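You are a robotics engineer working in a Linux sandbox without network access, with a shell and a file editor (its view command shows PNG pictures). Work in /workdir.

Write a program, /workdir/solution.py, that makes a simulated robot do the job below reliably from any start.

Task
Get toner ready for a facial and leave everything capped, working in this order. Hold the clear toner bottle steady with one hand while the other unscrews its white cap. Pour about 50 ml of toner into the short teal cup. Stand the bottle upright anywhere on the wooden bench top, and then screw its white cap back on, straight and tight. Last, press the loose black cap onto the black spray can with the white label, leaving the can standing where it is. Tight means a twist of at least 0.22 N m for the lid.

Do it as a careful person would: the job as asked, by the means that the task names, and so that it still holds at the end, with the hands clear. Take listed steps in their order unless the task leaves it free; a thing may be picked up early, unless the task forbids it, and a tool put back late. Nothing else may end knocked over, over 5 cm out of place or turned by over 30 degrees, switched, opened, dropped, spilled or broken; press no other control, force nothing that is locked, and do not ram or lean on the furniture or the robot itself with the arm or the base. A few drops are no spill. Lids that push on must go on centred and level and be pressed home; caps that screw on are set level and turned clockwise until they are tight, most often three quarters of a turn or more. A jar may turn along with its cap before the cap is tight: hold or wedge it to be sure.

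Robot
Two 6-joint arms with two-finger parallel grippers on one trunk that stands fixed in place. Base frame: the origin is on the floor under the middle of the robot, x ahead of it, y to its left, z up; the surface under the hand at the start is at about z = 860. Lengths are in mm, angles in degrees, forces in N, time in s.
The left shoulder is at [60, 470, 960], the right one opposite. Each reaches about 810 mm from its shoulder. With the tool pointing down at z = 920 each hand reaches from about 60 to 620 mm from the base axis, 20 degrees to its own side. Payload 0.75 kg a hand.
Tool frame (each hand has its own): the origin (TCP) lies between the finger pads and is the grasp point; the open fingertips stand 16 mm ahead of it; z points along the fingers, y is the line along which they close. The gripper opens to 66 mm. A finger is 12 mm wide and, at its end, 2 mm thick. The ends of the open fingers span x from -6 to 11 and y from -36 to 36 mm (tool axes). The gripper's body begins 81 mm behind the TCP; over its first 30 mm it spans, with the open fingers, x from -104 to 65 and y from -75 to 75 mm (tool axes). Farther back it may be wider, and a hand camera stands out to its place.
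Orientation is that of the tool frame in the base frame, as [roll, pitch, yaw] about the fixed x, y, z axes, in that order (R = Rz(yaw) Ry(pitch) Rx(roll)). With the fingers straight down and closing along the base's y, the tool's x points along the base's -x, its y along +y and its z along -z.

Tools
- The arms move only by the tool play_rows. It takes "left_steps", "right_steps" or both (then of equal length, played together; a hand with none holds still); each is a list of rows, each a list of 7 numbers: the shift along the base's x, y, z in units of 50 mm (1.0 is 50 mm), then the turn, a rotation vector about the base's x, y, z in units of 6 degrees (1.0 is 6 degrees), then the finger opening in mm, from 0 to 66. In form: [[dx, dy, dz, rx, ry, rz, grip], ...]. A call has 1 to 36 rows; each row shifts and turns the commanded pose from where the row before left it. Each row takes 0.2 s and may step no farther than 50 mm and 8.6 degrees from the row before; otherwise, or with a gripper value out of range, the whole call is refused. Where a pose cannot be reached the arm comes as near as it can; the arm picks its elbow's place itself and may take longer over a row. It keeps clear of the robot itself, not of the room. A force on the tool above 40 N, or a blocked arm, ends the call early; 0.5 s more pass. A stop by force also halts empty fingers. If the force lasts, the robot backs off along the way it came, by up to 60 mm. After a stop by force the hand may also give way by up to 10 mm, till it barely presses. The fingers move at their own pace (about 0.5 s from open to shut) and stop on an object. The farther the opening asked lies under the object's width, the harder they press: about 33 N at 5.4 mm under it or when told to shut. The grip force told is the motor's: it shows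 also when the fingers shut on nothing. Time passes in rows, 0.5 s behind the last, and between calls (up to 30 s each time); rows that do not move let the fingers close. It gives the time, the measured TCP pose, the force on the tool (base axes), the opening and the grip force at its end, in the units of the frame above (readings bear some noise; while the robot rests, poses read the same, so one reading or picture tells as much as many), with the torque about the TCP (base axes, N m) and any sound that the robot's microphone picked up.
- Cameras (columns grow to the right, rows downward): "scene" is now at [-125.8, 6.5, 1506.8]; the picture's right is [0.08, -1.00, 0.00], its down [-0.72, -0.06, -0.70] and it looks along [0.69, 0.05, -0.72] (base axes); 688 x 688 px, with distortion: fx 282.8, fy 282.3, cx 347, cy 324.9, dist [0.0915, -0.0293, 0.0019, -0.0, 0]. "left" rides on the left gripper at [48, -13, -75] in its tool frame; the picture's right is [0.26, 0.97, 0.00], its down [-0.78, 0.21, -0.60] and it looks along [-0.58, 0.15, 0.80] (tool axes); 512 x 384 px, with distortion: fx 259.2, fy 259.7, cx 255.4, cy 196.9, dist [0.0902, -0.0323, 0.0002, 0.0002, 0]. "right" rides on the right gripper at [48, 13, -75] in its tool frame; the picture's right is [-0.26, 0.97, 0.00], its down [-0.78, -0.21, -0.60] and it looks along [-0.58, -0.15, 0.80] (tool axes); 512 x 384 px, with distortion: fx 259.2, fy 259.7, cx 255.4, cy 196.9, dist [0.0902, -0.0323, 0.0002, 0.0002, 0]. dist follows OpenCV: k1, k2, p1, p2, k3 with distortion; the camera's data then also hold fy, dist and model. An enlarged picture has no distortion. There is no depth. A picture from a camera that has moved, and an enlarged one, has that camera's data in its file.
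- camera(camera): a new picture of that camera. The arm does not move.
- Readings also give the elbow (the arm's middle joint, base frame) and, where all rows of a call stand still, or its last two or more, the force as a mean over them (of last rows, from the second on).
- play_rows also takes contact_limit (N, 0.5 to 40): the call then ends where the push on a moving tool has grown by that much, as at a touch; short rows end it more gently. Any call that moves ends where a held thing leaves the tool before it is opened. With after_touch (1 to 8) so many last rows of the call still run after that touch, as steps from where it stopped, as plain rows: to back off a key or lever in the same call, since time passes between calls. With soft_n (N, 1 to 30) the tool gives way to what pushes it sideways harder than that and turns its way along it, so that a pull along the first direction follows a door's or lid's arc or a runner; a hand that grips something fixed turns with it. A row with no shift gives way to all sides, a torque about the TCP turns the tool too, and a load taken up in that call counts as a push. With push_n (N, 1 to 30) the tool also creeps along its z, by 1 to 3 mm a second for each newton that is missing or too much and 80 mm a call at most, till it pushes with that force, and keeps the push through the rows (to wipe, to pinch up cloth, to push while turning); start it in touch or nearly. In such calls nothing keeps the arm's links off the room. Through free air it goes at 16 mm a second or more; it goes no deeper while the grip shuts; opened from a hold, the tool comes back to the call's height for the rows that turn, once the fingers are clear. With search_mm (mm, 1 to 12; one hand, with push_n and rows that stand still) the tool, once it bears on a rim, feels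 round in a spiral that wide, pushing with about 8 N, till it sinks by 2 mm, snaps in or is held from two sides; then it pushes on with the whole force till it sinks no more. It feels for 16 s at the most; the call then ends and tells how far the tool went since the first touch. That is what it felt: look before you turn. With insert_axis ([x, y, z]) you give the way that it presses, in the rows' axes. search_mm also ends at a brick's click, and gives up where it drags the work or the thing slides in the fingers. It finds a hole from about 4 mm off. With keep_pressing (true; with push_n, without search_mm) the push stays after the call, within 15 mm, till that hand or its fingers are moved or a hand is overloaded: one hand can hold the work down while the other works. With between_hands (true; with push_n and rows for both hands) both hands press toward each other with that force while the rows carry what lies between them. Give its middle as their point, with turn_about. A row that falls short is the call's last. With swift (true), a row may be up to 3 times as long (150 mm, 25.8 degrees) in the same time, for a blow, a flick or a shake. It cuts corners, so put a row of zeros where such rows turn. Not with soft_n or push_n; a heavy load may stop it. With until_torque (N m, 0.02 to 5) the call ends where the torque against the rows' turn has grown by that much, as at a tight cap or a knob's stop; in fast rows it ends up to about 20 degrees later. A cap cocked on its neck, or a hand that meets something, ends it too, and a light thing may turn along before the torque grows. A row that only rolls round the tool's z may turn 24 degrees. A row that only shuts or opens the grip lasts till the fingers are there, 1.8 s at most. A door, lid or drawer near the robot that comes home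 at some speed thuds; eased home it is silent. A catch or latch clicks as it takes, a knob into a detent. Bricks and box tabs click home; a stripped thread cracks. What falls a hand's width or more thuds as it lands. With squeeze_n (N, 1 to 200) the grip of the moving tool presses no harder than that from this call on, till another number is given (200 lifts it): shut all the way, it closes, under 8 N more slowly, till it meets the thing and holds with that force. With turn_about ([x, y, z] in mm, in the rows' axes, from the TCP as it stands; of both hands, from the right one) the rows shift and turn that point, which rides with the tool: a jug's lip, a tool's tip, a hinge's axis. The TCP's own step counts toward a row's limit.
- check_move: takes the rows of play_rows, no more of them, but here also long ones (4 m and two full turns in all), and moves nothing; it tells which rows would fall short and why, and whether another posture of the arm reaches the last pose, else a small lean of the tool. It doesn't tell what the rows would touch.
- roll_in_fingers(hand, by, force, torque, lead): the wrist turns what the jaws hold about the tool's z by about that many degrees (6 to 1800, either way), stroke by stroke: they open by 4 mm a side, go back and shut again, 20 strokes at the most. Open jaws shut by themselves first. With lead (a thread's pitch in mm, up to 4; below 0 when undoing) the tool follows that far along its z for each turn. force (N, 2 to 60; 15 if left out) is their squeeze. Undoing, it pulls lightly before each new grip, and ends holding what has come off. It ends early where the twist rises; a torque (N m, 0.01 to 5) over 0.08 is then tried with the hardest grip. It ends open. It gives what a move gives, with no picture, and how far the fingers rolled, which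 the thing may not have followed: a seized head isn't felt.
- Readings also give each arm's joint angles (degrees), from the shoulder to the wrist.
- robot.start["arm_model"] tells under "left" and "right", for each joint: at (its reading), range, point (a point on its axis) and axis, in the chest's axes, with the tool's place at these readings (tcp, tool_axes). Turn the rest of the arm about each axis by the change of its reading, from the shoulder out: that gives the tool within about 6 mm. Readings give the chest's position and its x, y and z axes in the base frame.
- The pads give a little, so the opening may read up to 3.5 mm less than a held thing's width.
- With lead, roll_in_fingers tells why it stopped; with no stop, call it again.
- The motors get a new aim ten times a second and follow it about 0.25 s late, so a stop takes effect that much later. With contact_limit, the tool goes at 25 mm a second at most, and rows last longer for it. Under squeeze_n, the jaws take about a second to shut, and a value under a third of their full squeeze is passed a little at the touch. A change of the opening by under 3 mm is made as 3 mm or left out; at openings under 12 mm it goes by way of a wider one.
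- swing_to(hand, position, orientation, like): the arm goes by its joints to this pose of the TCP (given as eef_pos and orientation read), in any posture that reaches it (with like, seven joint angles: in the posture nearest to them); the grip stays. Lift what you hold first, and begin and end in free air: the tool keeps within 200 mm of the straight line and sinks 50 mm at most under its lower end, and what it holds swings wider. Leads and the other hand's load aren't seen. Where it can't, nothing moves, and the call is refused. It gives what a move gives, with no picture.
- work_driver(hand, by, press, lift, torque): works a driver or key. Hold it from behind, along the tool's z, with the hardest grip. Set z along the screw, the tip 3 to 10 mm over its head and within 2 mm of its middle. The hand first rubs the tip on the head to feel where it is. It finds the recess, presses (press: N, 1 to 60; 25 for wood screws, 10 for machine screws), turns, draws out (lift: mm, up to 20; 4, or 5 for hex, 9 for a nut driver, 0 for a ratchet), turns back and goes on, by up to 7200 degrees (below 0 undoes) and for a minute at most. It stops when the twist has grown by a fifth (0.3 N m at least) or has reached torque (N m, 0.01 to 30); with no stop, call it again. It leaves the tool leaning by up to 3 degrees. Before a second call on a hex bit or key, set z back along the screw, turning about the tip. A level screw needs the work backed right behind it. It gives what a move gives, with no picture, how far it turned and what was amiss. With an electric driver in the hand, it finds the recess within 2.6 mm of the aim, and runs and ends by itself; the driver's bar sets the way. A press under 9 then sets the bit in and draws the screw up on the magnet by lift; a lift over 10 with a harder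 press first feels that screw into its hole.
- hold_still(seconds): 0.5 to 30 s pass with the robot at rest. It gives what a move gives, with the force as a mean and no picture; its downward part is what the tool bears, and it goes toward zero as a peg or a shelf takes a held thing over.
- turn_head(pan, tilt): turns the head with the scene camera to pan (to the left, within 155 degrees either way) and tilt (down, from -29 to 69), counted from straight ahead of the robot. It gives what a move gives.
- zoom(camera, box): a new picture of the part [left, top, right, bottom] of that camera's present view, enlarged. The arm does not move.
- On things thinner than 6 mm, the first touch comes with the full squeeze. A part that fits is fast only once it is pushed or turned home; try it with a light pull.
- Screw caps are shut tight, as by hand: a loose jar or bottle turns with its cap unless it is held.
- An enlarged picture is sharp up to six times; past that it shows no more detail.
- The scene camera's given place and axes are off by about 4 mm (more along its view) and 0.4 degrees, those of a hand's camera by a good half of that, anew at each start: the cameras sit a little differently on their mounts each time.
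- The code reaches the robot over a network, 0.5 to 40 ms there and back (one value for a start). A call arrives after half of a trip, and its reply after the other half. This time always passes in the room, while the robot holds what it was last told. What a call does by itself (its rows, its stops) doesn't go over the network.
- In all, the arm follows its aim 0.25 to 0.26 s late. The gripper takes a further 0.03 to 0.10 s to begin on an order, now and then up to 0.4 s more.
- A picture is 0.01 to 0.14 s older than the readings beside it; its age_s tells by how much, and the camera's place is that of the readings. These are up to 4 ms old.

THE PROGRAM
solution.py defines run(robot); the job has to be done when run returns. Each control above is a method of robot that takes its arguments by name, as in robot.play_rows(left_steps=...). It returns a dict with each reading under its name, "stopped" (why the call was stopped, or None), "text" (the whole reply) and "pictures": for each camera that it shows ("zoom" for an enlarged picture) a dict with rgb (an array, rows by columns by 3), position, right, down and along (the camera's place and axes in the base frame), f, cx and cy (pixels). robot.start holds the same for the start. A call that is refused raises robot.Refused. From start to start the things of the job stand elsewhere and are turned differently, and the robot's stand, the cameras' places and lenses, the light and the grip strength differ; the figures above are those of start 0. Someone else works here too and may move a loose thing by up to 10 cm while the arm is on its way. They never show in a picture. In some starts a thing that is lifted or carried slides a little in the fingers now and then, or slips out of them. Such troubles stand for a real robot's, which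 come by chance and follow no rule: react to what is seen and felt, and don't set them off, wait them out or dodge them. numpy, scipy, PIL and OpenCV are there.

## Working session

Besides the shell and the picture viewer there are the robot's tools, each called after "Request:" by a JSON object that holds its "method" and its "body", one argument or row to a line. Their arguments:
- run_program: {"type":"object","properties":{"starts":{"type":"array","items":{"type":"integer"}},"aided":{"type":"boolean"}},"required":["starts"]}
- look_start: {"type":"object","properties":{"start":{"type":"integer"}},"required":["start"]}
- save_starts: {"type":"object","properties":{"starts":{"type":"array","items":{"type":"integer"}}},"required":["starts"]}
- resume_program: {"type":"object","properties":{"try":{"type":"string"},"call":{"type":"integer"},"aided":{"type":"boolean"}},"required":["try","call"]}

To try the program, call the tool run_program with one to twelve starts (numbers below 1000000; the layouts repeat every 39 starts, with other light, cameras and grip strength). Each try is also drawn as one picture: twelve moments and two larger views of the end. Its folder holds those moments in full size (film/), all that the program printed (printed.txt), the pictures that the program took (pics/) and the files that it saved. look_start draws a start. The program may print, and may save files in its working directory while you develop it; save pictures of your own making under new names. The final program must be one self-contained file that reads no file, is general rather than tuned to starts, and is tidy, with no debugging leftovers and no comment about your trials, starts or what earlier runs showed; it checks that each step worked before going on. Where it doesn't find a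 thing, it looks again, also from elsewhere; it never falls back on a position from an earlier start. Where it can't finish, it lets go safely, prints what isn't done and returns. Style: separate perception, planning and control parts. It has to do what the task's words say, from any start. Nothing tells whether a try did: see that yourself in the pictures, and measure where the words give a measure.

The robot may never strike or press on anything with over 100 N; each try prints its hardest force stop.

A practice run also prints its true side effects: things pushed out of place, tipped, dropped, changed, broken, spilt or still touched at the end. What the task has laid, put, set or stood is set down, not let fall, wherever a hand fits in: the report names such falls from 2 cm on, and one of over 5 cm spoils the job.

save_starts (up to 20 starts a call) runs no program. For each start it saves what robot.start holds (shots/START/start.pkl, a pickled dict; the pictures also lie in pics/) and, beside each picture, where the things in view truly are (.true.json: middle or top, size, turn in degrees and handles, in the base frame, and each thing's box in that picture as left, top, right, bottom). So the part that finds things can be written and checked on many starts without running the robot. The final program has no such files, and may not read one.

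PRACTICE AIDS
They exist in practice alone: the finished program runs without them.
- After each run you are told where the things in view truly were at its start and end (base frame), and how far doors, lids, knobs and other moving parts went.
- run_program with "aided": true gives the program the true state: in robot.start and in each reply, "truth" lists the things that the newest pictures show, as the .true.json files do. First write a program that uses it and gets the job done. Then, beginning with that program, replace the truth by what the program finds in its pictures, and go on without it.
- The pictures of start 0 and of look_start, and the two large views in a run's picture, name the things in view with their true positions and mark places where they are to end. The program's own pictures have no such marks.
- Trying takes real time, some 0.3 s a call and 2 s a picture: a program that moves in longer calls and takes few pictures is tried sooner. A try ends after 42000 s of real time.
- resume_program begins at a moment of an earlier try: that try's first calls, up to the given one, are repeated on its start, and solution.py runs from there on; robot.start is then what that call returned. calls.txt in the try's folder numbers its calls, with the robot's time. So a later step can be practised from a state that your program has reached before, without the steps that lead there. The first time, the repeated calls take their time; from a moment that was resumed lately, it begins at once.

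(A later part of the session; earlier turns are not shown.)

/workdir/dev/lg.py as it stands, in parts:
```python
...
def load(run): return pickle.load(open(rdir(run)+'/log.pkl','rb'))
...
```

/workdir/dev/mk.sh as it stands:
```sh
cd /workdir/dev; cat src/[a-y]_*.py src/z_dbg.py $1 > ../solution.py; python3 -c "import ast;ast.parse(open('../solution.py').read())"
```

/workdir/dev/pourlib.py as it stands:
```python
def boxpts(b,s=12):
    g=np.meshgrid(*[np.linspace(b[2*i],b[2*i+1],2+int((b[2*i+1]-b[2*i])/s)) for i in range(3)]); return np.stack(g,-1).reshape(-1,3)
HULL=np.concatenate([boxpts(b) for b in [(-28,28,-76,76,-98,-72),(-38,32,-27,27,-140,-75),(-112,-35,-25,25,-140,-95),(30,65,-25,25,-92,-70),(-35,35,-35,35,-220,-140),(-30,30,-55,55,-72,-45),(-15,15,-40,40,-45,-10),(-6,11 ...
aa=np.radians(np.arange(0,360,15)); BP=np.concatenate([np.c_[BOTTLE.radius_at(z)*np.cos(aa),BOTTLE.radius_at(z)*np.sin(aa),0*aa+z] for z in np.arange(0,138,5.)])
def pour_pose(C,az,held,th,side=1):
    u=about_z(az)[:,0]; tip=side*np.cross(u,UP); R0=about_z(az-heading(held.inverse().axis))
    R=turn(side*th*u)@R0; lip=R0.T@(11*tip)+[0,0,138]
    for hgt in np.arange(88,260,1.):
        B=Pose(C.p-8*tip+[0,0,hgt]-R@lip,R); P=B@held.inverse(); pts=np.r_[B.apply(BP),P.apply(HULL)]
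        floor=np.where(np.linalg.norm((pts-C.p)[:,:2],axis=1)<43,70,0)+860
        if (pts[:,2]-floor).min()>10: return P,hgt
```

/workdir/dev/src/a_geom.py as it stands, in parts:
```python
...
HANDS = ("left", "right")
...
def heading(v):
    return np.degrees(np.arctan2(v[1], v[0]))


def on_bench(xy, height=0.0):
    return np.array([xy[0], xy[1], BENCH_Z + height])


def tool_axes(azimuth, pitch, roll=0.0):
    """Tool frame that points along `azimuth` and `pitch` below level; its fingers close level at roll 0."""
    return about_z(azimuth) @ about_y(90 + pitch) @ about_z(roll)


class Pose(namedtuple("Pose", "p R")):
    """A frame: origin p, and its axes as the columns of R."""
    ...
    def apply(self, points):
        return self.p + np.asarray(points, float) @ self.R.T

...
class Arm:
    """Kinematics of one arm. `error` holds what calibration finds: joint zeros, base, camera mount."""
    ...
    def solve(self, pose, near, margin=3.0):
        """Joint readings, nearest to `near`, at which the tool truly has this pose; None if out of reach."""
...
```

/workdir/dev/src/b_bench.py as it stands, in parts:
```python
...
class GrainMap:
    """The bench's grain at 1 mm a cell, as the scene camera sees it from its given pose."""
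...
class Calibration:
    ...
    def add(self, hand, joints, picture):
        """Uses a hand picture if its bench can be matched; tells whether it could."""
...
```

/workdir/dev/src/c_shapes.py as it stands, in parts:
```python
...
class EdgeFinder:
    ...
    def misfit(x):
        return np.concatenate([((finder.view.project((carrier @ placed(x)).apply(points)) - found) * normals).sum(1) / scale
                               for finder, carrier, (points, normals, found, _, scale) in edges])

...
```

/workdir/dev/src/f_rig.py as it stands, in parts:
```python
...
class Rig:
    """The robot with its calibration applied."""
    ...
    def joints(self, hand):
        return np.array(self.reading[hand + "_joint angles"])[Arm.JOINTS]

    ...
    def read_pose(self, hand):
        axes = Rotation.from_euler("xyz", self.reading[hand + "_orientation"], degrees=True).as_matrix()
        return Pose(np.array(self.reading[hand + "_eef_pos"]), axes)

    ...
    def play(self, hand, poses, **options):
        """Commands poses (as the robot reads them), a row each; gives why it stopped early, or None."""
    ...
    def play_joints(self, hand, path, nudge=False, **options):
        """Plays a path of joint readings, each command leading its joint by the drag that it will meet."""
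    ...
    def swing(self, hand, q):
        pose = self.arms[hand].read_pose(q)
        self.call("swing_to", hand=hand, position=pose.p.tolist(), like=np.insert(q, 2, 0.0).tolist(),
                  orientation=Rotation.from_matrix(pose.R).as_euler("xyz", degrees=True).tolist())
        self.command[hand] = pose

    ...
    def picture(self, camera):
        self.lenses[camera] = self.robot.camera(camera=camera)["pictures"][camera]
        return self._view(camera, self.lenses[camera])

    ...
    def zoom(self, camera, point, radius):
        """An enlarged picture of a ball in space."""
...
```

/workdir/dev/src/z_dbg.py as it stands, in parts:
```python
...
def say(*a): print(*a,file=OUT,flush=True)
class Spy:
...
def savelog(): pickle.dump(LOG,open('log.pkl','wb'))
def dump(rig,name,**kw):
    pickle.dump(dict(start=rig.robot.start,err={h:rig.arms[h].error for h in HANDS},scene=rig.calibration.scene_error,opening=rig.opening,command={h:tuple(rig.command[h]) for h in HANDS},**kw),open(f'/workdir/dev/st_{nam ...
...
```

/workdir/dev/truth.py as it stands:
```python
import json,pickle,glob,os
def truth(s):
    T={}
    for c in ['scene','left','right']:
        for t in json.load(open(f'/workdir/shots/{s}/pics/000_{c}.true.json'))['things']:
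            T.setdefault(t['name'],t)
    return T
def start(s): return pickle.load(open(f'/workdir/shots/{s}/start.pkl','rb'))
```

```bash
cd /workdir/dev; cat ../runs/024_start0/dbg.txt | sed "s/'name': 'deodorant //; s/'centre'://; s/'foot_top_z'://" | cut -c1-170
```

```text
[3 t103.4] k0 right [518.54 -10.54 983.64] z [ 0.48  0.48 -0.74] F [-7.2 -7.   5.6] T [0.07, -0.26, -0.02] g 41.9 33.3 q [44. 34. 64.  3. 42. -4.]
   off [ 0.78 -0.07 -0.68  0.19 -0.26  0.08] lead [-0.05  0.02  0.22  0.12  0.08 -0.04] tau/N [ 0.    0.64  0.42 -0.01  0.13  0.  ]
      truth {can',  [510.0, -11.0, 921.0], 'yaw': 147.0, 'tilt': 0,  [860.0, 982.0]}
      truth {can cap',  [510.0, -11.0, 976.0], 'yaw': -84.0, 'tilt': 1,  [951.0, 1001.0]}
[5 t104.4] k1 right [518.63 -10.7  983.7 ] z [ 0.47  0.48 -0.74] F [ 0.3  0.2 10.5] T [0.04, -0.27, 0.0] g 41.9 32.9 q [44. 34. 64.  3. 42. -4.]
   off [ 0.87 -0.23 -0.61  0.35 -0.08 -0.13] lead [ 0.03  0.41  0.26 -0.05  0.55 -0.12] tau/N [ 0.    0.64  0.42 -0.01  0.13  0.  ]
      truth {can',  [510.0, -11.0, 921.0], 'yaw': 147.0, 'tilt': 0,  [860.0, 982.0]}
      truth {can cap',  [510.0, -11.0, 976.0], 'yaw': -84.0, 'tilt': 0,  [951.0, 1001.0]}
[7 t105.4] k2 right [518.28 -11.51 983.88] z [ 0.47  0.47 -0.74] F [-6.9 -5.8  8. ] T [0.41, -0.34, 0.02] g 41.9 33.3 q [44. 34. 64.  3. 43. -4.]
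   off [ 0.52 -1.04 -0.44  0.08  0.06 -0.21] lead [ 0.08  0.83  0.37  0.02  0.6  -0.29] tau/N [ 0.    0.64  0.42 -0.01  0.13  0.  ]
      truth {can',  [510.0, -12.0, 921.0], 'yaw': 147.0, 'tilt': 0,  [860.0, 982.0]}
      truth {can cap',  [510.0, -11.0, 976.0], 'yaw': -85.0, 'tilt': 0,  [951.0, 1001.0]}
[9 t106.4] k3 right [517.97 -11.51 983.78] z [ 0.47  0.48 -0.74] F [ 1.6  2.6 13.1] T [0.18, -0.42, 0.0] g 41.9 33.5 q [44. 34. 64.  3. 43. -5.]
   off [ 0.21 -1.03 -0.53  0.03 -0.12  0.16] lead [ 0.16  1.34  0.21 -0.2   1.06  0.18] tau/N [ 0.    0.64  0.42 -0.01  0.13  0.  ]
      truth {can',  [510.0, -12.0, 921.0], 'yaw': 147.0, 'tilt': 0,  [860.0, 982.0]}
      truth {can cap',  [510.0, -11.0, 976.0], 'yaw': -84.0, 'tilt': 0,  [951.0, 1001.0]}
[11 t107.3] k4 right [517.78 -11.62 983.87] z [ 0.47  0.47 -0.74] F [-4.4 -4.1 14.1] T [0.29, -0.34, 0.0] g 41.9 33.2 q [44. 34. 64.  3. 43. -5.]
   off [ 0.02 -1.15 -0.45  0.01  0.    0.02] lead [ 0.21  1.8   0.2  -0.26  1.27  0.21] tau/N [ 0.    0.64  0.42 -0.01  0.13  0.  ]
      truth {can',  [510.0, -12.0, 921.0], 'yaw': 147.0, 'tilt': 0,  [860.0, 982.0]}
      truth {can cap',  [510.0, -12.0, 976.0], 'yaw': -84.0, 'tilt': 0,  [951.0, 1001.0]}
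[13 t108.3] k5 right [517.79 -11.41 983.55] z [ 0.48  0.47 -0.74] F [-6.3 -6.8 14.8] T [0.3, -0.5, 0.02] g 41.9 33.1 q [44. 34. 64.  3. 43. -4.]
   off [ 0.03 -0.94 -0.76 -0.24 -0.16 -0.12] lead [ 0.13  2.2   0.25  0.28  1.46 -0.18] tau/N [ 0.    0.64  0.42 -0.01  0.13  0.  ]
      truth {can',  [510.0, -12.0, 921.0], 'yaw': 147.0, 'tilt': 0,  [860.0, 982.0]}
      truth {can cap',  [509.0, -12.0, 976.0], 'yaw': -84.0, 'tilt': 1,  [951.0, 1001.0]}
   ! 15 play_rows None ['heard: snap']
[15 t109.3] k6 right [517.71 -11.5  983.01] z [ 0.47  0.47 -0.74] F [ 0.4 -0.8 20. ] T [-0.13, -0.03, -0.01] g 41.9 32.8 q [44. 34. 64.  3. 43. -4.]
   off [-0.05 -1.02 -1.31 -0.28 -0.04 -0.08] lead [ 0.14  2.56  0.35  0.41  1.55 -0.23] tau/N [ 0.    0.64  0.42 -0.01  0.13  0.  ]
      truth {can',  [510.0, -12.0, 921.0], 'yaw': 147.0, 'tilt': 0,  [860.0, 982.0]}
      truth {can cap',  [509.0, -11.0, 975.0], 'yaw': -84.0, 'tilt': 0,  [950.0, 1000.0]}
[17 t110.3] k7 right [517.95 -11.65 983.02] z [ 0.47  0.47 -0.75] F [-4.2 -5.4 18.9] T [0.23, -0.32, 0.0] g 41.9 33.2 q [44. 34. 64.  3. 43. -5.]
   off [ 0.19 -1.18 -1.3  -0.1   0.19 -0.04] lead [ 0.26  2.94  0.53  0.1   1.56 -0.02] tau/N [ 0.    0.64  0.42 -0.01  0.13  0.  ]
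      truth {can',  [510.0, -12.0, 921.0], 'yaw': 147.0, 'tilt': 0,  [860.0, 982.0]}
      truth {can cap',  [510.0, -12.0, 975.0], 'yaw': -84.0, 'tilt': 0,  [950.0, 1000.0]}
[19 t111.3] k8 right [518.13 -11.57 983.02] z [ 0.47  0.47 -0.75] F [-11.5 -12.6  18.3] T [0.52, -0.61, 0.04] g 41.9 32.7 q [44. 34. 64.  3. 43. -4.]
   off [ 0.37 -1.1  -1.3  -0.16  0.26 -0.14] lead [ 0.32  3.22  0.9   0.12  1.39 -0.12] tau/N [ 0.    0.64  0.42 -0.01  0.13  0.  ]
      truth {can',  [510.0, -12.0, 921.0], 'yaw': 147.0, 'tilt': 0,  [860.0, 982.0]}
      truth {can cap',  [510.0, -12.0, 975.0], 'yaw': -84.0, 'tilt': 0,  [950.0, 1000.0]}
[21 t112.3] k9 right [518.42 -11.64 982.85] z [ 0.47  0.47 -0.75] F [11.1  7.5 32.8] T [-0.28, 0.23, 0.05] g 41.9 32.7 q [44. 34. 64.  3. 43. -4.]
   off [ 0.66 -1.17 -1.47 -0.08  0.2  -0.13] lead [ 0.41  3.57  1.07  0.03  1.5  -0.09] tau/N [ 0.    0.64  0.42 -0.01  0.13  0.  ]
      truth {can',  [510.0, -12.0, 921.0], 'yaw': 147.0, 'tilt': 0,  [860.0, 982.0]}
      truth {can cap',  [510.0, -12.0, 975.0], 'yaw': -84.0, 'tilt': 0,  [950.0, 999.0]}
[23 t113.3] k10 right [518.43 -11.62 982.86] z [ 0.47  0.47 -0.74] F [ 6.3  2.8 32.9] T [-0.21, 0.22, 0.07] g 41.9 33.1 q [44. 34. 64.  3. 43. -4.]
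   off [ 0.67 -1.15 -1.46 -0.08  0.19 -0.13] lead [ 0.49  3.91  1.3  -0.04  1.51 -0.07] tau/N [ 0.    0.64  0.42 -0.01  0.13  0.  ]
      truth {can',  [510.0, -12.0, 921.0], 'yaw': 147.0, 'tilt': 0,  [860.0, 982.0]}
      truth {can cap',  [510.0, -12.0, 975.0], 'yaw': -84.0, 'tilt': 0,  [950.0, 1000.0]}
[25 t114.3] k11 right [518.45 -11.68 982.9 ] z [ 0.47  0.47 -0.75] F [ 1.7 -1.9 31.7] T [-0.03, 0.01, 0.08] g 41.9 32.3 q [44. 34. 64.  3. 43. -4.]
   off [ 0.69 -1.21 -1.42 -0.24  0.14 -0.25] lead [ 0.5   4.22  1.63  0.26  1.38 -0.38] tau/N [ 0.    0.64  0.42 -0.01  0.13  0.  ]
      truth {can',  [510.0, -12.0, 921.0], 'yaw': 147.0, 'tilt': 0,  [860.0, 982.0]}
      truth {can cap',  [510.0, -12.0, 975.0], 'yaw': -85.0, 'tilt': 0,  [950.0, 1000.0]}
   ! 27 play_rows stopped in row 2 (right hand): the force on the tool passed its limit at 40 N (the readings are from after the stop); the commanded pose is now the meas
[27 t115.3] k12 right [518.34 -11.04 982.52] z [ 0.47  0.47 -0.74] F [4.4 3.2 1.6] T [0.06, 0.15, 0.03] g 41.9 33.7 q [44. 34. 64.  3. 43. -4.]
   off [ 0.58 -0.57 -1.8  -0.08  0.01 -0.23] lead [ 0.49  4.54  1.76  0.43  1.66 -0.6 ] tau/N [ 0.    0.64  0.42 -0.01  0.13  0.  ]
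      truth {can',  [510.0, -11.0, 921.0], 'yaw': 147.0, 'tilt': 0,  [860.0, 982.0]}
      truth {can cap',  [510.0, -11.0, 975.0], 'yaw': -85.0, 'tilt': 0,  [950.0, 1000.0]}
   ! 30 play_rows None ['stops so far: 1, the hardest at 40 N']
[30 t116.1] relaxed right [518.34 -11.04 982.52] z [ 0.47  0.47 -0.74] F [3.06 2.7  1.44] T [0.03, 0.18, 0.03] g 41.9 33.2 q [44. 34. 64.  3. 43. -4.]
      truth {can',  [510.0, -11.0, 921.0], 'yaw': 147.0, 'tilt': 0,  [860.0, 982.0]}
      truth {can cap',  [510.0, -11.0, 975.0], 'yaw': -85.0, 'tilt': 0,  [950.0, 1000.0]}
   ! 32 play_rows None ['stops so far: 1, the hardest at 40 N']
[32 t117.5] pull right [519.03 -10.14 998.81] z [ 0.47  0.48 -0.74] F [  0.1   0.2 -11.6] T [0.12, -0.24, -0.02] g 41.9 33.4 q [44. 34. 62.  3. 45. -5.]
      truth {can',  [511.0, -10.0, 938.0], 'yaw': 147.0, 'tilt': 1,  [876.0, 999.0]}
      truth {can cap',  [511.0, -10.0, 992.0], 'yaw': -84.0, 'tilt': 1,  [967.0, 1016.0]}
   ! 34 play_rows None ['stops so far: 1, the hardest at 40 N']
   ! 35 play_rows None ['stops so far: 1, the hardest at 40 N']
   ! 36 play_rows None ['stops so far: 1, the hardest at 40 N']
      truth {can',  [512.0, -9.0, 921.0], 'yaw': 147.0, 'tilt': 0,  [860.0, 982.0]}
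      truth {can cap',  [512.0, -9.0, 975.0], 'yaw': -85.0, 'tilt': 0,  [950.0, 999.0]}
```

```bash
cd /workdir/dev
cat > t22.py <<'EOF'
from dv import *
from truth import start
exec(open('pourlib.py').read())
s=start(0); arms={h:Arm(s,h) for h in HANDS}
print(arms['left'].upper,arms['left'].fore,arms['left'].tool,arms['left'].crank,arms['left'].shoulder)
for h in HANDS:
    a=arms[h]; sd=a.side
    park=a.solve(Pose(np.array([230,a.side*560.,1150]),tool_axes(0,90)),np.array([0,0,80,0,100,0])); Q=[np.array(s[h+'_joint angles'])[Arm.JOINTS],park]
    for x,y,z,daz,pitch,roll in[(330,330,1090,0,90,-60),(300,60,1090,0,90,0),(420,160,1090,0,80,90),(330,40,1090,0,80,-90),(400,60,1130,20,25,100),(330,180,1130,-25,20,-120),(440,300,1110,-20,45,120)]:
        p=np.array([x,y*sd,z]); R=tool_axes(heading(p-a.shoulder)+daz*sd,pitch,roll*sd)
        Q.append(a.solve(Pose(p,R),np.array([45,0,100,0,60 if pitch>40 else -30,roll])))
    Q.append(park)
    for q0,q1 in zip(Q,Q[1:]):
        print(h,q1.round(0),'low',min(a.read_pose(q).apply(HULL)[:,2].min() for q in np.linspace(q0,q1,30)).round(0))
L=load(21); print(L[0]['pic']['rgb'].shape)
print([ (k,type(v).__name__) for k,v in s.items()])
EOF
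python3 t22.py; grep -n "heard" ../runs/024_start0/*.txt | head
```

```text
305.85125469744276 299.9836495544382 199.70673498908346 11.229900287274859 [ 59.89 470.19 960.  ]
left [-28. -29. 100.   0. 109. -28.] low 1121.0
left [ 27. -10.  96.  -0.  95.  60.] low 1074.0
left [ 60.  27.  46.   0. 107.  -0.] low 1074.0
left [ 41.  17.  61.  -0.  91. -90.] low 1069.0
left [58. 26. 48. -0. 96. 90.] low 1069.0
left [ 60.   2.  96. 124. -33. 145.] low 1069.0
left [  28.  -21.  123. -106.  -43. -146.] low 1076.0
left [  14.  -13.  106.   27.   50. -160.] low 1078.0
left [-28. -29. 100.   0. 109. -28.] low 1078.0
right [-28. -29. 100.   0. 109. -28.] low 1119.0
right [ 27. -10.  96.   0.  95.  60.] low 1074.0
right [ 60.  27.  46.  -0. 107.   0.] low 1074.0
right [ 41.  17.  62.  -0.  91. -90.] low 1069.0
right [58. 26. 48.  0. 96. 90.] low 1069.0
right [ 60.   2.  96. 124. -33. 145.] low 1069.0
right [  28.  -21.  123. -106.  -43. -146.] low 1076.0
right [  14.  -13.  106.   27.   50. -160.] low 1078.0
right [-28. -29. 100.   0. 109. -28.] low 1078.0
(688, 688, 3)
[('stopped', 'NoneType'), ('text', 'str'), ('t', 'float'), ('left_eef_pos', 'list'), ('left_orientation', 'list'), ('left_contact_force', 'list'), ('left_torque', 'list'), ('left_grip_width', 'float'), ('left_finger_force', 'float'), ('left_joint angles', 'list'), ('left_elbow', 'list'), ('right_eef_pos', 'list'), ('right_orientation', 'list'), ('right_contact_force', 'list'), ('right_torque', 'list'), ('right_grip_width', 'float'), ('right_finger_force', 'float'), ('right_joint angles', 'list'), ('right_elbow', 'list'), ('chest position', 'list'), ('chest axes', 'list'), ('head pan, tilt', 'list'), ('pictures', 'dict'), ('arm_model', 'dict')]
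../runs/024_start0/dbg.txt:25:   ! 15 play_rows None ['heard: snap']
```

```bash
cd /workdir/dev; df -h /workdir | tail -1; du -sh ../runs; cat > e20.py <<'EOF'
def go(rig,h,q):
    q0=rig.joints(h); n=int(np.abs(q-q0).max()/5)+1
    st=rig.play_joints(h,list(np.linspace(q0,q,n+1)[1:])); rig.play(h,[rig.command[h]])
    if st or np.abs(rig.joints(h)-q).max()>2: say('DEVIATE',h,st,q,rig.joints(h))
def run(robot):
    spy=Spy(robot); rig=Rig(spy); spy.rig=rig
    try:
        park={h:rig.arms[h].solve(Pose(np.array([230,rig.arms[h].side*560.,1150]),tool_axes(0,90)),np.array([0,0,80,0,100,0])) for h in HANDS}
        for h in HANDS: go(rig,h,park[h])
        TAG[0]='map'
        views=[rig.zoom('scene',on_bench((x,y)),150) for x in (340,560) for y in (-260,0,260,480)]
        rig.calibration.grain_map=GrainMap(views); TAG[0]='cal'; J=[]
        for h in HANDS:
            a=rig.arms[h]; s=a.side
            for x,y,z,daz,pitch,roll in[(330,330,1090,0,90,-60),(300,60,1090,0,90,0),(420,160,1090,0,80,90),(330,40,1090,0,80,-90),(400,60,1130,20,25,100),(330,180,1130,-25,20,-120),(440,300,1110,-20,45,120)]:
                p=np.array([x,y*s,z]); R=tool_axes(heading(p-a.shoulder)+daz*s,pitch,roll*s)
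                q=a.solve(Pose(p,R),np.array([45,0,100,0,60 if pitch>40 else -30,roll]))
                go(rig,h,q); ok=rig.calibration.add(h,rig.joints(h),rig.picture(h).picture); J.append(rig.joints(h)); say(h,q.round(0),ok)
            go(rig,h,park[h])
        C=rig.calibration; say([round(C.misfit(t,C.scene_error,rig.arms[t.hand].error).std(),2).item() for t in C.ties]); say(C.scene_error,rig.arms['left'].error,rig.arms['right'].error)
        TAG[0]='post'
        for y in (-130,130,390): rig.zoom('scene',on_bench((440,y),40),220)
        pickle.dump(dict(start=robot.start,err={h:rig.arms[h].error for h in HANDS},scene=C.scene_error,J=J,truth=spy.truth),open('cal.pkl','wb')); say('end',spy.n,rig.reading['t'])
    finally: savelog()
EOF
sh mk.sh e20.py
```

```text
/dev/vda        252G  2.5G   79G   4% /
950M	../runs
```

Request:
{"method": "run_program", "body": {
  "starts": [1,2,4],
  "aided": true
}}

```text
start 1: the program ran to its end; ended at 112 s after 70 calls; force stops 0; side effects: none; picture: runs/025_start1/film.png
truly, at the start (base frame, mm): toner bottle middle [343.0, 37.0, 929.0], turned 26.0 degrees; mixing cup middle [534.0, 366.0, 895.0], turned 109.0 degrees; care bench top top [710.0, 120.0, 860.0], turned -90.0 degrees; deodorant can middle [491.0, -76.0, 921.0], turned -136.0 degrees; lid middle [343.0, 37.0, 992.0], turned 26.0 degrees; deodorant can cap middle [430.0, -150.0, 884.0], turned -90.0 degrees; measuring jug middle [646.0, 173.0, 920.0], turned -80.0 degrees
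truly, at the end (base frame, mm): toner bottle middle [343.0, 37.0, 929.0], turned 26.0 degrees; mixing cup middle [534.0, 366.0, 895.0], turned 109.0 degrees; deodorant can middle [491.0, -76.0, 921.0], turned -136.0 degrees; lid middle [343.0, 37.0, 992.0], turned 26.0 degrees
truly, parts that move: battery tester switch turns from -7 (shut) to 7 (open) degrees: -7 at the start, -7 to -7 on the way, -7 at the end; right bench top drawer slides from 0 (shut) to 343 (open) mm: 0 at the start, 0 to 0 on the way, 0 at the end

start 2: the program ran to its end; ended at 134 s after 71 calls; force stops 0; side effects: none; picture: runs/025_start2/film.png
truly, at the start (base frame, mm): toner bottle middle [336.0, 114.0, 929.0], turned 137.0 degrees; mixing cup middle [401.0, 425.0, 895.0], turned 139.0 degrees; deodorant can middle [367.0, -35.0, 921.0], turned 56.0 degrees; lid middle [336.0, 114.0, 992.0], turned 137.0 degrees; measuring jug middle [596.0, 173.0, 920.0], turned -80.0 degrees; rinsing beaker middle [610.0, 30.0, 910.0], turned -90.0 degrees; deodorant can cap middle [380.0, -150.0, 884.0], turned -90.0 degrees; cleaning sponge middle [545.0, -680.0, 877.0]; battery middle [650.0, 219.0, 885.0], turned -90.0 degrees; battery middle [650.0, 251.0, 885.0], turned -90.0 degrees; battery middle [650.0, 283.0, 885.0], turned -90.0 degrees; face cloth middle [633.0, -442.0, 863.0], its own corners [[526.0, -345.0, 865.0], [534.0, -542.0, 863.0], [733.0, -535.0, 863.0], [725.0, -338.0, 864.0]], 100% lying open; right bench top drawer middle [438.0, -530.0, 736.0], slid to 0.0 (shut 0.0, open 343.0)
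truly, at the end (base frame, mm): toner bottle middle [336.0, 114.0, 929.0], turned 137.0 degrees; mixing cup middle [401.0, 425.0, 895.0], turned 139.0 degrees; deodorant can middle [367.0, -35.0, 921.0], turned 56.0 degrees; lid middle [336.0, 114.0, 992.0], turned 137.0 degrees; powder brush middle [640.0, -276.0, 874.0], turned -85.0 degrees; deodorant can cap middle [380.0, -150.0, 884.0], turned -90.0 degrees; blush brush middle [639.0, -194.0, 874.0], turned -85.0 degrees; face cloth middle [633.0, -442.0, 863.0], its own corners [[526.0, -345.0, 865.0], [534.0, -542.0, 863.0], [733.0, -535.0, 863.0], [725.0, -338.0, 864.0]], 100% lying open; wax spatula middle [600.0, -115.0, 861.0], turned -94.0 degrees
truly, parts that move: right bench top drawer slides from 0 (shut) to 343 (open) mm: 0 at the start, 0 to 0 on the way, 0 at the end; battery tester switch turns from -7 (shut) to 7 (open) degrees: -7 at the start, -7 to -7 on the way, -7 at the end; battery tester bay spring contact slides from 0 (shut) to 3 (open) mm: -0 at the start, -0 to -0 on the way, -0 at the end; wax warmer dial turns from 0 (shut) to 180 (open) degrees: 0 at the start, 0 to 0 on the way, 0 at the end

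start 4: the program ran to its end; ended at 112 s after 71 calls; force stops 1, the hardest at 40 N; side effects: none; picture: runs/025_start4/film.png
truly, at the start (base frame, mm): toner bottle middle [481.0, 150.0, 929.0], turned 31.0 degrees; mixing cup middle [444.0, 264.0, 895.0], turned 173.0 degrees; deodorant can middle [364.0, 12.0, 921.0], turned -154.0 degrees; lid middle [481.0, 150.0, 992.0], turned 31.0 degrees; deodorant can cap middle [380.0, -150.0, 884.0], turned -90.0 degrees; measuring jug middle [596.0, 173.0, 920.0], turned -80.0 degrees; rinsing beaker middle [610.0, 30.0, 910.0], turned -90.0 degrees; wax spatula middle [600.0, -115.0, 861.0], turned -94.0 degrees; battery middle [650.0, 219.0, 885.0], turned -90.0 degrees; battery middle [650.0, 251.0, 885.0], turned -90.0 degrees; battery middle [650.0, 283.0, 885.0], turned -90.0 degrees; battery middle [650.0, 315.0, 885.0], turned -90.0 degrees
truly, at the end (base frame, mm): toner bottle middle [481.0, 150.0, 929.0], turned 31.0 degrees; mixing cup middle [444.0, 264.0, 895.0], turned 173.0 degrees; deodorant can middle [364.0, 12.0, 921.0], turned -154.0 degrees; lid middle [481.0, 150.0, 992.0], turned 31.0 degrees; deodorant can cap middle [380.0, -150.0, 884.0], turned -90.0 degrees
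truly, parts that move: battery tester switch turns from -7 (shut) to 7 (open) degrees: -7 at the start, -7 to -7 on the way, -7 at the end; battery tester bay spring contact slides from 0 (shut) to 3 (open) mm: -0 at the start, -0 to -0 on the way, -0 at the end; right bench top drawer slides from 0 (shut) to 343 (open) mm: 0 at the start, 0 to 0 on the way, 0 at the end; wax warmer dial turns from 0 (shut) to 180 (open) degrees: 0 at the start, 0 to 0 on the way, 0 at the end
```

```bash
cd /workdir/runs; for d in 025_*; do echo $d; cut -c1-260 $d/dbg.txt; done
```

```text
025_start1
DEVIATE right None [-27.87 -28.6   99.58   0.   109.02 -27.87] [-29.5 -27.7  97.3   1.2 110.7 -29.2]
left [ 27. -10.  96.  -0.  95.  60.] True
left [ 60.  26.  47.   3. 105.  -2.] True
DEVIATE left None [ 40.92  16.6   62.41   2.93  89.35 -91.36] [ 40.7  17.4  59.8   3.2  92.3 -91.5]
left [ 41.  17.  62.   3.  89. -91.] True
left [58. 25. 49.  3. 94. 88.] True
   ! 25 play_rows None ['left hand out of reach, approached as far as the arm can: row 28 (row 28: joint 6 at its end (1 is at the shoulder); short by 7.0 mm and 4.0 degrees)']
   ! 26 play_rows None ['left hand out of reach, approached as far as the arm can: row 1 (row 1: joint 6 at its end (1 is at the shoulder); short by 5.0 mm and 2.0 degrees)']
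DEVIATE left None [ 59.69   1.6   96.67 126.43 -34.65 142.7 ] [ 59.2   6.8  84.4  47.8   1.8 171.2]
left [ 60.   2.  97. 126. -35. 143.] True
   ! 29 play_rows None ['left hand out of reach, approached as far as the arm can: row 7 (row 7: the arm is stretched; short by 8.0 mm and 3.0 degrees)']
   ! 30 play_rows None ['left hand out of reach, approached as far as the arm can: row 1 (row 1: the arm is stretched; short by 2.0 mm and 6.0 degrees)']
DEVIATE left None [  27.3   -22.69  124.77 -104.29  -45.6  -147.79] [ 55.   37.1  14.6  42.8  52.3 147.1]
left [  27.  -23.  125. -104.  -46. -148.] True
   ! 33 play_rows None ['left hand out of reach, approached as far as the arm can: row 1 (row 1: the arm is stretched; short by 43.0 mm and 7.0 degrees)']
   ! 34 play_rows None ['left hand out of reach, approached as far as the arm can: row 3 (row 3: the arm is stretched; short by 6.0 mm and 5.0 degrees)']
DEVIATE left None [  14.24  -14.8   107.71   29.6    47.34 -162.25] [ 53.5  36.7  15.3  42.1  58.5 139.9]
left [  14.  -15.  108.   30.   47. -162.] True
   ! 37 play_rows None ['left hand out of reach, approached as far as the arm can: row 1 (row 1: the arm is stretched; short by 34.0 mm and 8.0 degrees)']
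DEVIATE left None [-27.95 -28.62  99.58   0.   109.04 -27.95] [ 57.8  -1.1  78.2  60.2  66.9 130.4]
right [ 27. -10.  96.   0.  95.  60.] True
right [ 60.  27.  46.  -1. 109.   1.] True
DEVIATE right None [ 40.64  17.31  61.31  -0.93  92.93 -89.03] [ 40.4  18.7  57.5  -0.5  96.7 -89.1]
right [ 41.  17.  61.  -1.  93. -89.] True
right [58. 26. 48. -1. 98. 91.] True
   ! 53 play_rows None ['right hand out of reach, approached as far as the arm can: row 28 (row 28: joint 6 at its end (1 is at the shoulder); short by 3.0 mm and 2.0 degrees)']
   ! 54 play_rows None ['right hand out of reach, approached as far as the arm can: row 1 (row 1: joint 6 at its end (1 is at the shoulder); short by 4.0 mm and 2.0 degrees)']
DEVIATE right None [ 60.07   2.36  95.79 123.2  -31.2  145.7 ] [ 59.6   7.1  84.3  48.7   2.1 175.4]
right [ 60.   2.  96. 123. -31. 146.] True
   ! 57 play_rows None ['right hand out of reach, approached as far as the arm can: row 7 (row 7: the arm is stretched; short by 8.0 mm and 3.0 degrees)']
   ! 58 play_rows None ['right hand out of reach, approached as far as the arm can: row 1 (row 1: the arm is stretched; short by 1.0 mm and 6.0 degrees)']
DEVIATE right None [  27.82  -21.2   123.3  -107.49  -41.71 -145.33] [ 55.9  37.7  13.   41.8  53.6 151.4]
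right [  28.  -21.  123. -107.  -42. -145.] True
   ! 61 play_rows None ['right hand out of reach, approached as far as the arm can: row 1 (row 1: the arm is stretched; short by 44.0 mm and 7.0 degrees)']
   ! 62 play_rows None ['right hand out of reach, approached as far as the arm can: row 3 (row 3: the arm is stretched; short by 6.0 mm and 5.0 degrees)']
DEVIATE right None [  14.25  -13.08  105.8    26.67   51.18 -159.63] [ 54.4  38.2  12.   41.2  59.9 145. ]
right [  14.  -13.  106.   27.   51. -160.] True
   ! 65 play_rows None ['right hand out of reach, approached as far as the arm can: row 1 (row 1: the arm is stretched; short by 34.0 mm and 8.0 degrees)']
DEVIATE right None [-27.87 -28.6   99.58   0.   109.02 -27.87] [ 56.6  -2.4  79.9  60.5  69.5 133. ]
[0.25, 0.3, 0.29, 0.46, 2.03, 0.32, 0.45, 0.15, 0.29, 0.28, 0.17, 0.19, 0.1, 0.08]
[-0.78 -0.85 -2.13 -0.05  0.07  0.31] [ 0.49  1.74 -1.35 -2.91  1.97  2.24  0.32 -0.61  1.06 -0.58 -0.18 -0.03  2.02  0.48 -0.1  -0.49  0.14  0.06] [-0.04 -0.87  0.39  0.92 -1.34 -1.05 -0.21  0.73 -0.77 -0.26  0.32 -0.    0.6  -0.15  2.72 -0.18  0.2   0.14]
end 70 111.8
025_start2
left [ 27. -10.  96.  -0.  95.  60.] True
left [ 61.  28.  45.  -0. 108.  -2.] True
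DEVIATE left None [ 41.23  17.75  60.89  -0.3   92.06 -92.27] [ 40.9  18.5  58.4   0.2  94.7 -92.4]
left [ 41.  18.  61.  -0.  92. -92.] True
left [58. 26. 47. -0. 97. 87.] True
   ! 25 play_rows None ['left hand out of reach, approached as far as the arm can: row 28 (row 28: joint 6 at its end (1 is at the shoulder); short by 4.0 mm and 2.0 degrees)']
   ! 26 play_rows None ['left hand out of reach, approached as far as the arm can: row 1 (row 1: joint 6 at its end (1 is at the shoulder); short by 5.0 mm and 2.0 degrees)']
DEVIATE left None [ 59.88   2.4   95.53 123.88 -31.8  141.45] [ 59.5   7.5  83.9  47.2   1.6 173. ]
left [ 60.   2.  96. 124. -32. 141.] True
   ! 29 play_rows None ['left hand out of reach, approached as far as the arm can: row 7 (row 7: the arm is stretched; short by 10.0 mm and 4.0 degrees)']
   ! 30 play_rows None ['left hand out of reach, approached as far as the arm can: row 1 (row 1: the arm is stretched; short by 2.0 mm and 4.0 degrees)']
DEVIATE left None [  27.78  -21.22  123.24 -107.12  -42.5  -149.14] [ 55.7  38.1  14.9  41.   52.7 146.3]
left [  28.  -21.  123. -107.  -42. -149.] True
   ! 33 play_rows None ['left hand out of reach, approached as far as the arm can: row 1 (row 1: the arm is stretched; short by 44.0 mm and 7.0 degrees)']
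   ! 34 play_rows None ['left hand out of reach, approached as far as the arm can: row 5 (row 5: the arm is stretched; short by 7.0 mm and 5.0 degrees)']
DEVIATE left None [  14.35  -13.05  105.7    26.84   50.54 -163.42] [ 53.   37.4  14.   40.3  64.2 134.4]
left [  14.  -13.  106.   27.   51. -163.] True
   ! 37 play_rows None ['left hand out of reach, approached as far as the arm can: row 1 (row 1: the arm is stretched; short by 29.0 mm and 7.0 degrees)']
DEVIATE left None [-27.88 -28.6   99.57   0.   109.03 -27.88] [ 57.7  -1.2  77.4  56.8  71.2 124.1]
right [ 27. -10.  96.  -0.  95.  60.] True
right [ 60.  27.  46.  -2. 107.  -1.] True
right [ 41.  18.  62.  -2.  91. -91.] True
right [59. 26. 48. -2. 97. 89.] True
DEVIATE right None [ 60.74   2.55  95.92 121.87 -32.6  143.95] [ 60.7   1.9  97.2 119.7 -30.3 144.1]
right [ 61.   3.  96. 122. -33. 144.] True
DEVIATE right None [  28.6   -20.98  123.09 -108.74  -42.15 -147.06] [  29.9  -21.1  121.2 -114.9  -42.1 -142.5]
right [  29.  -21.  123. -109.  -42. -147.] True
   ! 63 play_rows None ['right hand out of reach, approached as far as the arm can: row 15 (row 15: joint 4 at its end (1 is at the shoulder); short by 11.0 mm and 6.0 degrees)']
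DEVIATE right None [  15.33  -13.34  105.96   24.8    50.25 -160.7 ] [  21.1  -17.7  112.2 -174.4   -6.3  -24.2]
right [  15.  -13.  106.   25.   50. -161.] True
   ! 66 play_rows None ["right hand out of reach, approached as far as the arm can: row 1 (row 1: the arm can't take that pose from this posture; short by 3.0 mm and 2.0 degrees)"]
   ! 67 play_rows None ["right hand out of reach, approached as far as the arm can: row 1 (row 1: the arm can't take that pose from this posture; short by 13.0 mm and 4.0 degrees)"]
DEVIATE right None [-27.94 -28.6   99.57   0.   109.02 -27.94] [  21.   -17.3  112.6 -163.9   -1.8  -37.5]
[0.15, 0.13, 0.29, 0.21, 0.24, 0.15, 0.14, 0.1, 0.11, 0.13, 0.12, 0.15, 0.19, 0.19]
[ 4.73 -2.59 -2.97 -0.11  0.04 -0.08] [-0.19 -0.25  0.45  0.67 -0.87  2.89 -0.37  1.25 -0.    0.12 -0.16  0.01  3.2  -1.71  2.65 -0.12  0.13  0.04] [-0.57 -0.18  0.14  2.16 -0.72  0.61 -0.3  -0.89 -0.06  0.1   0.18 -0.04  1.76 -1.49 -4.04 -0.11 -0.01 -0.03]
end 71 133.5
025_start4
DEVIATE right None [-27.92 -28.58  99.53   0.   109.05 -27.92] [-30.4 -27.7  96.6   1.3 111.2 -29.7]
left [ 27. -10.  96.  -0.  95.  60.] True
left [ 58.  26.  46.   4. 109.  -4.] True
DEVIATE left None [ 39.52  17.13  61.48   4.21  93.18 -94.07] [ 39.4  17.4  59.9   4.8  95.2 -93.8]
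left [ 40.  17.  61.   4.  93. -94.] True
left [57. 26. 48.  4. 98. 86.] True
   ! 26 play_rows None ['left hand out of reach, approached as far as the arm can: row 29 (row 29: joint 6 at its end (1 is at the shoulder); short by 8.0 mm and 5.0 degrees)']
   ! 27 play_rows None ['left hand out of reach, approached as far as the arm can: row 1 (row 1: joint 6 at its end (1 is at the shoulder); short by 5.0 mm and 2.0 degrees)']
DEVIATE left None [ 59.1    1.94  95.93 128.53 -30.71 140.71] [ 58.5   7.   84.8  59.8   1.4 166.4]
left [ 59.   2.  96. 129. -31. 141.] True
   ! 30 play_rows None ['left hand out of reach, approached as far as the arm can: row 8 (row 8: the arm is stretched; short by 19.0 mm and 7.0 degrees)']
   ! 31 play_rows None ['left hand out of reach, approached as far as the arm can: row 1 (row 1: the arm is stretched; short by 1.0 mm and 6.0 degrees)']
DEVIATE left None [  26.89  -21.77  123.98 -102.47  -42.04 -149.76] [ 53.7  37.7  13.9  45.9  52.2 148.5]
left [  27.  -22.  124. -102.  -42. -150.] True
   ! 34 play_rows None ['left hand out of reach, approached as far as the arm can: row 1 (row 1: the arm is stretched; short by 43.0 mm and 7.0 degrees)']
   ! 35 play_rows None ['left hand out of reach, approached as far as the arm can: row 7 (row 7: the arm is stretched; short by 7.0 mm and 5.0 degrees)']
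DEVIATE left None [  13.3   -13.36  106.23   31.85   51.46 -164.45] [ 50.1  37.6  13.   43.2  67.5 132. ]
left [  13.  -13.  106.   32.   51. -164.] True
   ! 38 play_rows None ['left hand out of reach, approached as far as the arm can: row 1 (row 1: the arm is stretched; short by 28.0 mm and 8.0 degrees)']
DEVIATE left None [-27.9  -28.62  99.57   0.   109.05 -27.9 ] [ 53.8   0.   76.1  58.2  73.1 120.6]
right [ 27. -10.  96.   0.  95.  60.] True
DEVIATE right None [ 59.36  25.79  47.29  -0.52 106.12   0.68] [ 58.7  25.8  45.    0.6 107.7   0.5]
right [ 59.  26.  47.  -1. 106.   1.] True
DEVIATE right None [ 41.21  16.52  62.96  -0.53  89.56 -88.88] [ 40.7  17.5  59.8   0.2  93.1 -89.3]
right [ 41.  17.  63.  -1.  90. -89.] True
right [59. 25. 50. -1. 94. 91.] True
   ! 54 play_rows None ['right hand out of reach, approached as far as the arm can: row 28 (row 28: joint 6 at its end (1 is at the shoulder); short by 7.0 mm and 5.0 degrees)']
   ! 55 play_rows None ['right hand out of reach, approached as far as the arm can: row 1 (row 1: joint 6 at its end (1 is at the shoulder); short by 5.0 mm and 2.0 degrees)']
DEVIATE right None [ 60.66   1.49  97.01 123.49 -34.4  145.81] [ 60.    6.6  83.8  47.3   3.1 171.7]
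right [ 61.   1.  97. 123. -34. 146.] True
   ! 58 play_rows None ['right hand out of reach, approached as far as the arm can: row 7 (row 7: the arm is stretched; short by 12.0 mm and 5.0 degrees)']
   ! 59 play_rows None ['right hand out of reach, approached as far as the arm can: row 1 (row 1: the arm is stretched; short by 1.0 mm and 6.0 degrees)']
DEVIATE right None [  28.2   -22.07  124.43 -107.22  -45.1  -145.28] [ 56.3  36.6  16.1  41.9  52.7 148.8]
right [  28.  -22.  124. -107.  -45. -145.] True
   ! 62 play_rows None ['right hand out of reach, approached as far as the arm can: row 1 (row 1: the arm is stretched; short by 45.0 mm and 7.0 degrees)']
   ! 63 play_rows None ['right hand out of reach, approached as far as the arm can: row 3 (row 3: the arm is stretched; short by 3.0 mm and 2.0 degrees)']
DEVIATE right None [  15.03  -14.49  107.6    26.49   47.64 -159.31] [ 54.1  37.1  12.9  40.1  62.2 141.4]
right [  15.  -14.  108.   26.   48. -159.] True
   ! 66 play_rows None ['right hand out of reach, approached as far as the arm can: row 1 (row 1: the arm is stretched; short by 30.0 mm and 7.0 degrees)']
   ! 67 play_rows stopped in row 5 (right hand): the force on the tool passed its limit at 40 N (the readings are from after the stop) (hand on the other arm); the commanded pose is now the measured one ['stops so far: 1, the hardest at 40 N', 'stopped in row 
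   ! 68 play_rows None ['stops so far: 1, the hardest at 40 N']
DEVIATE right stopped in row 5 (right hand): the force on the tool passed its limit at 40 N (the readings are from after the stop) (hand on the other arm); the commanded pose is now the measured one [-27.92 -28.58  99.53   0.   109.05 -27.92] [ 51.6  16.9  47.
[0.13, 0.19, 0.33, 0.3, 0.38, 0.1, 0.28, 0.19, 0.1, 0.3, 0.17, 0.19, 0.2, 0.16]
[-5.51  7.32  3.58  0.13  0.09 -0.7 ] [ 1.41 -0.37  0.08 -3.95 -1.62  3.48 -0.53 -1.99 -0.12  0.31  0.03 -0.1  -1.03 -2.28  1.46 -0.06  0.01 -0.01] [-0.44  1.01 -1.08  0.49  1.9  -0.99  1.3   0.96  0.57  0.35 -0.16 -0.03  1.37 -1.1  -4.01 -0.15  0.01 -0.01]
end 71 111.6
```

```bash
cd /workdir/runs; tail -c 900 020_start0/printed.txt; cat 020_start0/dbg.txt | head; tail -3 020_start0/calls.txt; grep -n "rig.swing" 020_start0/solution.py | tail -2 | cut -c1-250
```

```text
start cap at [ -0.75  -0.26 142.38]
[12 t190.6]  right [ 327.44  -72.23 1021.98] z [ 0.01  0.01 -1.  ] F [-6.  -8.4 -5.8] T [-0.15, 0.16, 0.03] g 28.1 32.9 q [ 55.  24.  63.   2.  95. -84.]
      truth {'name': 'toner bottle', 'centre': [320.0, -72.0, 929.0], 'yaw': -78.0, 'tilt': 0, 'foot_top_z': [860.0, 998.0]}
      truth {'name': 'lid', 'centre': [319.0, -71.0, 1012.0], 'yaw': 29.0, 'tilt': 0, 'foot_top_z': [1002.0, 1021.0]}
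, tilt: [4.5, 45.9]
pushed cap at [ -0.51   2.28 138.29]
[14 t192.8]  right [ 327.94  -70.16 1017.87] z [ 0.03  0.02 -1.  ] F [5.55 6.6  7.38] T [0.06, 0.04, 0.05] g 28.1 32.8 q [ 55.  24.  65.   2.  92. -84.]
      truth {'name': 'toner bottle', 'centre': [320.0, -72.0, 929.0], 'yaw': -78.0, 'tilt': 0, 'foot_top_z': [860.0, 998.0]}
      truth {'name': 'lid', 'centre': [320.0, -69.0, 1007.0], 'yaw': 29.0, 'tilt': 2, 'foot_top_z': [998.0, 1017.0]}
still cap at [ -0.65   2.23 138.33]
230 263.2 s camera
231 264.4 s play_rows
232 264.4 s camera
811:            rig.swing(h,q); rig.play(h,[rig.command[h]]); ok=rig.calibration.add(h,rig.joints(h),rig.picture(h).picture); say(h,q.round(0),ok)
812:        rig.swing(h,a.solve(Pose(np.array([230,a.side*560.,1150]),tool_axes(0,90)),np.array([0,0,80,0,100,0])))
```

```bash
cd /workdir/dev; cat > e21.py <<'EOF'
def go(rig,h,q):
    q0=rig.joints(h); way=[q0,q]
    if q0[4]*q[4]<0: way=[q0,q0*[1,1,1,0,1,1],q*[1,1,1,0,1,1],q]
    path=[x for a,b in zip(way,way[1:]) for x in np.linspace(a,b,int(np.abs(a-b).max()/6)+2)[1:]]
    st=rig.play_joints(h,path); return st,np.abs(rig.joints(h)-q).max().round(1)
def run(robot):
    spy=Spy(robot); rig=Rig(spy); spy.rig=rig; rng=np.random.default_rng(1)
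    park={h:rig.arms[h].solve(Pose(np.array([230,rig.arms[h].side*560.,1150]),tool_axes(0,90)),np.array([0,0,80,0,100,0])) for h in HANDS}
    for h in HANDS: rig.swing(h,park[h])
    for h in HANDS:
        a=rig.arms[h]; n=0
        while n<9:
            p=np.array([rng.uniform(280,560),rng.uniform(-100,400)*a.side,rng.uniform(1090,1160)]); pitch=rng.choice([10,10,30,48]); daz=rng.uniform(-45,45)
            q=a.solve(Pose(p,tool_axes(heading(p-a.shoulder)+daz,pitch)),np.array([45,0,100,0,0,0]))
            if q is None or abs(q[4])<15: continue
            n+=1; out=[]
            for goal in(q,park[h]):
                t=rig.reading['t']
                try: rig.swing(h,goal); out.append((np.abs(rig.joints(h)-goal).max().round(1).item(),round(rig.reading['t']-t)))
                except robot.Refused as e: out.append(str(e)[:150]); go(rig,h,goal)
            say(h,q.round(0),'swing',out,'own',[go(rig,h,goal) for goal in(q,park[h])]); rig.swing(h,park[h])
EOF
sh mk.sh e21.py
```

```text
(no output)
```

Request:
{"method": "run_program", "body": {
  "starts": [1]
}}

```text
start 1: the program ran to its end; ended at 335 s after 102 calls; force stops 0; side effects: none; picture: runs/026_start1/film.png
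truly, at the start (base frame, mm): toner bottle middle [343.0, 37.0, 929.0], turned 26.0 degrees; mixing cup middle [534.0, 366.0, 895.0], turned 109.0 degrees; care bench top top [710.0, 120.0, 860.0], turned -90.0 degrees; deodorant can middle [491.0, -76.0, 921.0], turned -136.0 degrees; lid middle [343.0, 37.0, 992.0], turned 26.0 degrees; deodorant can cap middle [430.0, -150.0, 884.0], turned -90.0 degrees; measuring jug middle [646.0, 173.0, 920.0], turned -80.0 degrees
truly, at the end (base frame, mm): toner bottle middle [343.0, 37.0, 929.0], turned 26.0 degrees; mixing cup middle [534.0, 366.0, 895.0], turned 109.0 degrees; deodorant can middle [491.0, -76.0, 921.0], turned -136.0 degrees
truly, parts that move: battery tester switch turns from -7 (shut) to 7 (open) degrees: -7 at the start, -7 to -7 on the way, -7 at the end; electric toothbrush button slides from 0 (shut) to 3 (open) mm: -0 at the start, -0 to -0 on the way, -0 at the end; right bench top drawer slides from 0 (shut) to 343 (open) mm: 0 at the start, 0 to 0 on the way, 0 at the end; wax warmer dial turns from 0 (shut) to 180 (open) degrees: 0 at the start, 0 to 0 on the way, 0 at the end
```

```bash
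cd /workdir/runs; sed 's/np.float64//g' 026_start1/dbg.txt | cut -c1-330
```

```text
left [  6. -21. 113.  22.  51. -34.] swing [(0.8, 2), (1.1, 2)] own [(None, (0.5)), (None, (0.4))]
left [ 27. -23. 111.  -6.  50.   9.] swing [(0.7, 2), (1.0, 2)] own [(None, (0.4)), (None, (0.4))]
left [ 58. -32. 117. -31.  66.  49.] swing [(1.3, 2), (0.7, 2)] own [(None, (0.3)), (None, (0.5))]
left [ 42. -12. 128. -45. -22.  40.] swing [(1.3, 3), (1.1, 3)] own [(None, (0.2)), (None, (0.2))]
left [ 44.  14.  85.  84.  49. -93.] swing [(1.1, 2), (1.2, 2)] own [(None, (0.9)), (None, (0.3))]
left [ 44.  -8. 104. -58.  59.  78.] swing [(0.7, 2), (1.2, 2)] own [(None, (0.5)), (None, (0.5))]
left [ 66. -28. 137.  74. -26. -68.] swing [(0.9, 3), (1.2, 3)] own [(None, (0.4)), (None, (0.4))]
left [ 46.   7. 103.  83. -45. -70.] swing [(0.6, 4), (1.1, 4)] own [(None, (0.4)), (None, (0.1))]
left [ 58.  -5. 112.  87. -45. -76.] swing [(0.3, 4), (1.3, 4)] own [(None, (0.7)), (None, (0.4))]
right [  5.  -8. 123. -79. -46.  64.] swing [(0.6, 4), (0.8, 4)] own [(None, (0.3)), (None, (0.8))]
right [ 51.  21.  63.  48.  57. -59.] swing [(0.8, 2), (1.2, 2)] own [(None, (0.6)), (None, (0.6))]
right [ 47.  14.  76.  15.  51. -22.] swing [(0.7, 2), (1.1, 2)] own [(None, (0.4)), (None, (0.3))]
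right [ 10. -14. 128. -60. -25.  54.] swing [(0.6, 3), (1.2, 4)] own [(None, (0.4)), (None, (0.2))]
right [ 12. -14. 129.  10. -16.  -9.] swing [(1.2, 3), (1.1, 3)] own [(None, (1.1)), (None, (0.2))]
right [ 33.  23.  54.  15.  63. -22.] swing [(1.0, 2), (1.3, 2)] own [(None, (0.4)), (None, (0.7))]
right [  9.  -6. 111. -80. -23.  75.] swing [(0.9, 3), (1.2, 3)] own [(None, (0.7)), (None, (0.3))]
right [ 52. -20. 112. -38.  68.  67.] swing [(0.7, 2), (1.2, 2)] own [(None, (0.7)), (None, (0.3))]
right [ 57.  24.  64. -39.  42.  46.] swing [(1.2, 2), (1.3, 2)] own [(None, (0.2)), (None, (0.5))]
```

```bash
cd /workdir/dev
python3 - <<'EOF'
s=open('e20.py').read()
i=s.index('def run')
s='''def go(rig,h,q):
    q0=rig.joints(h); way=[q0,q]
    if q0[4]*q[4]<0: way=[q0,q0*[1,1,1,0,1,1],q*[1,1,1,0,1,1],q]
    path=[x for a,b in zip(way,way[1:]) for x in np.linspace(a,b,int(np.abs(a-b).max()/6)+2)[1:]]
    st=rig.play_joints(h,path+[q,q])
    if st or np.abs(rig.joints(h)-q).max()>5: say('DEVIATE',h,st,q,rig.joints(h)); rig.swing(h,q)
'''+s[i:]
open('e20.py','w').write(s)
EOF
sh mk.sh e20.py
```

```text
(no output)
```

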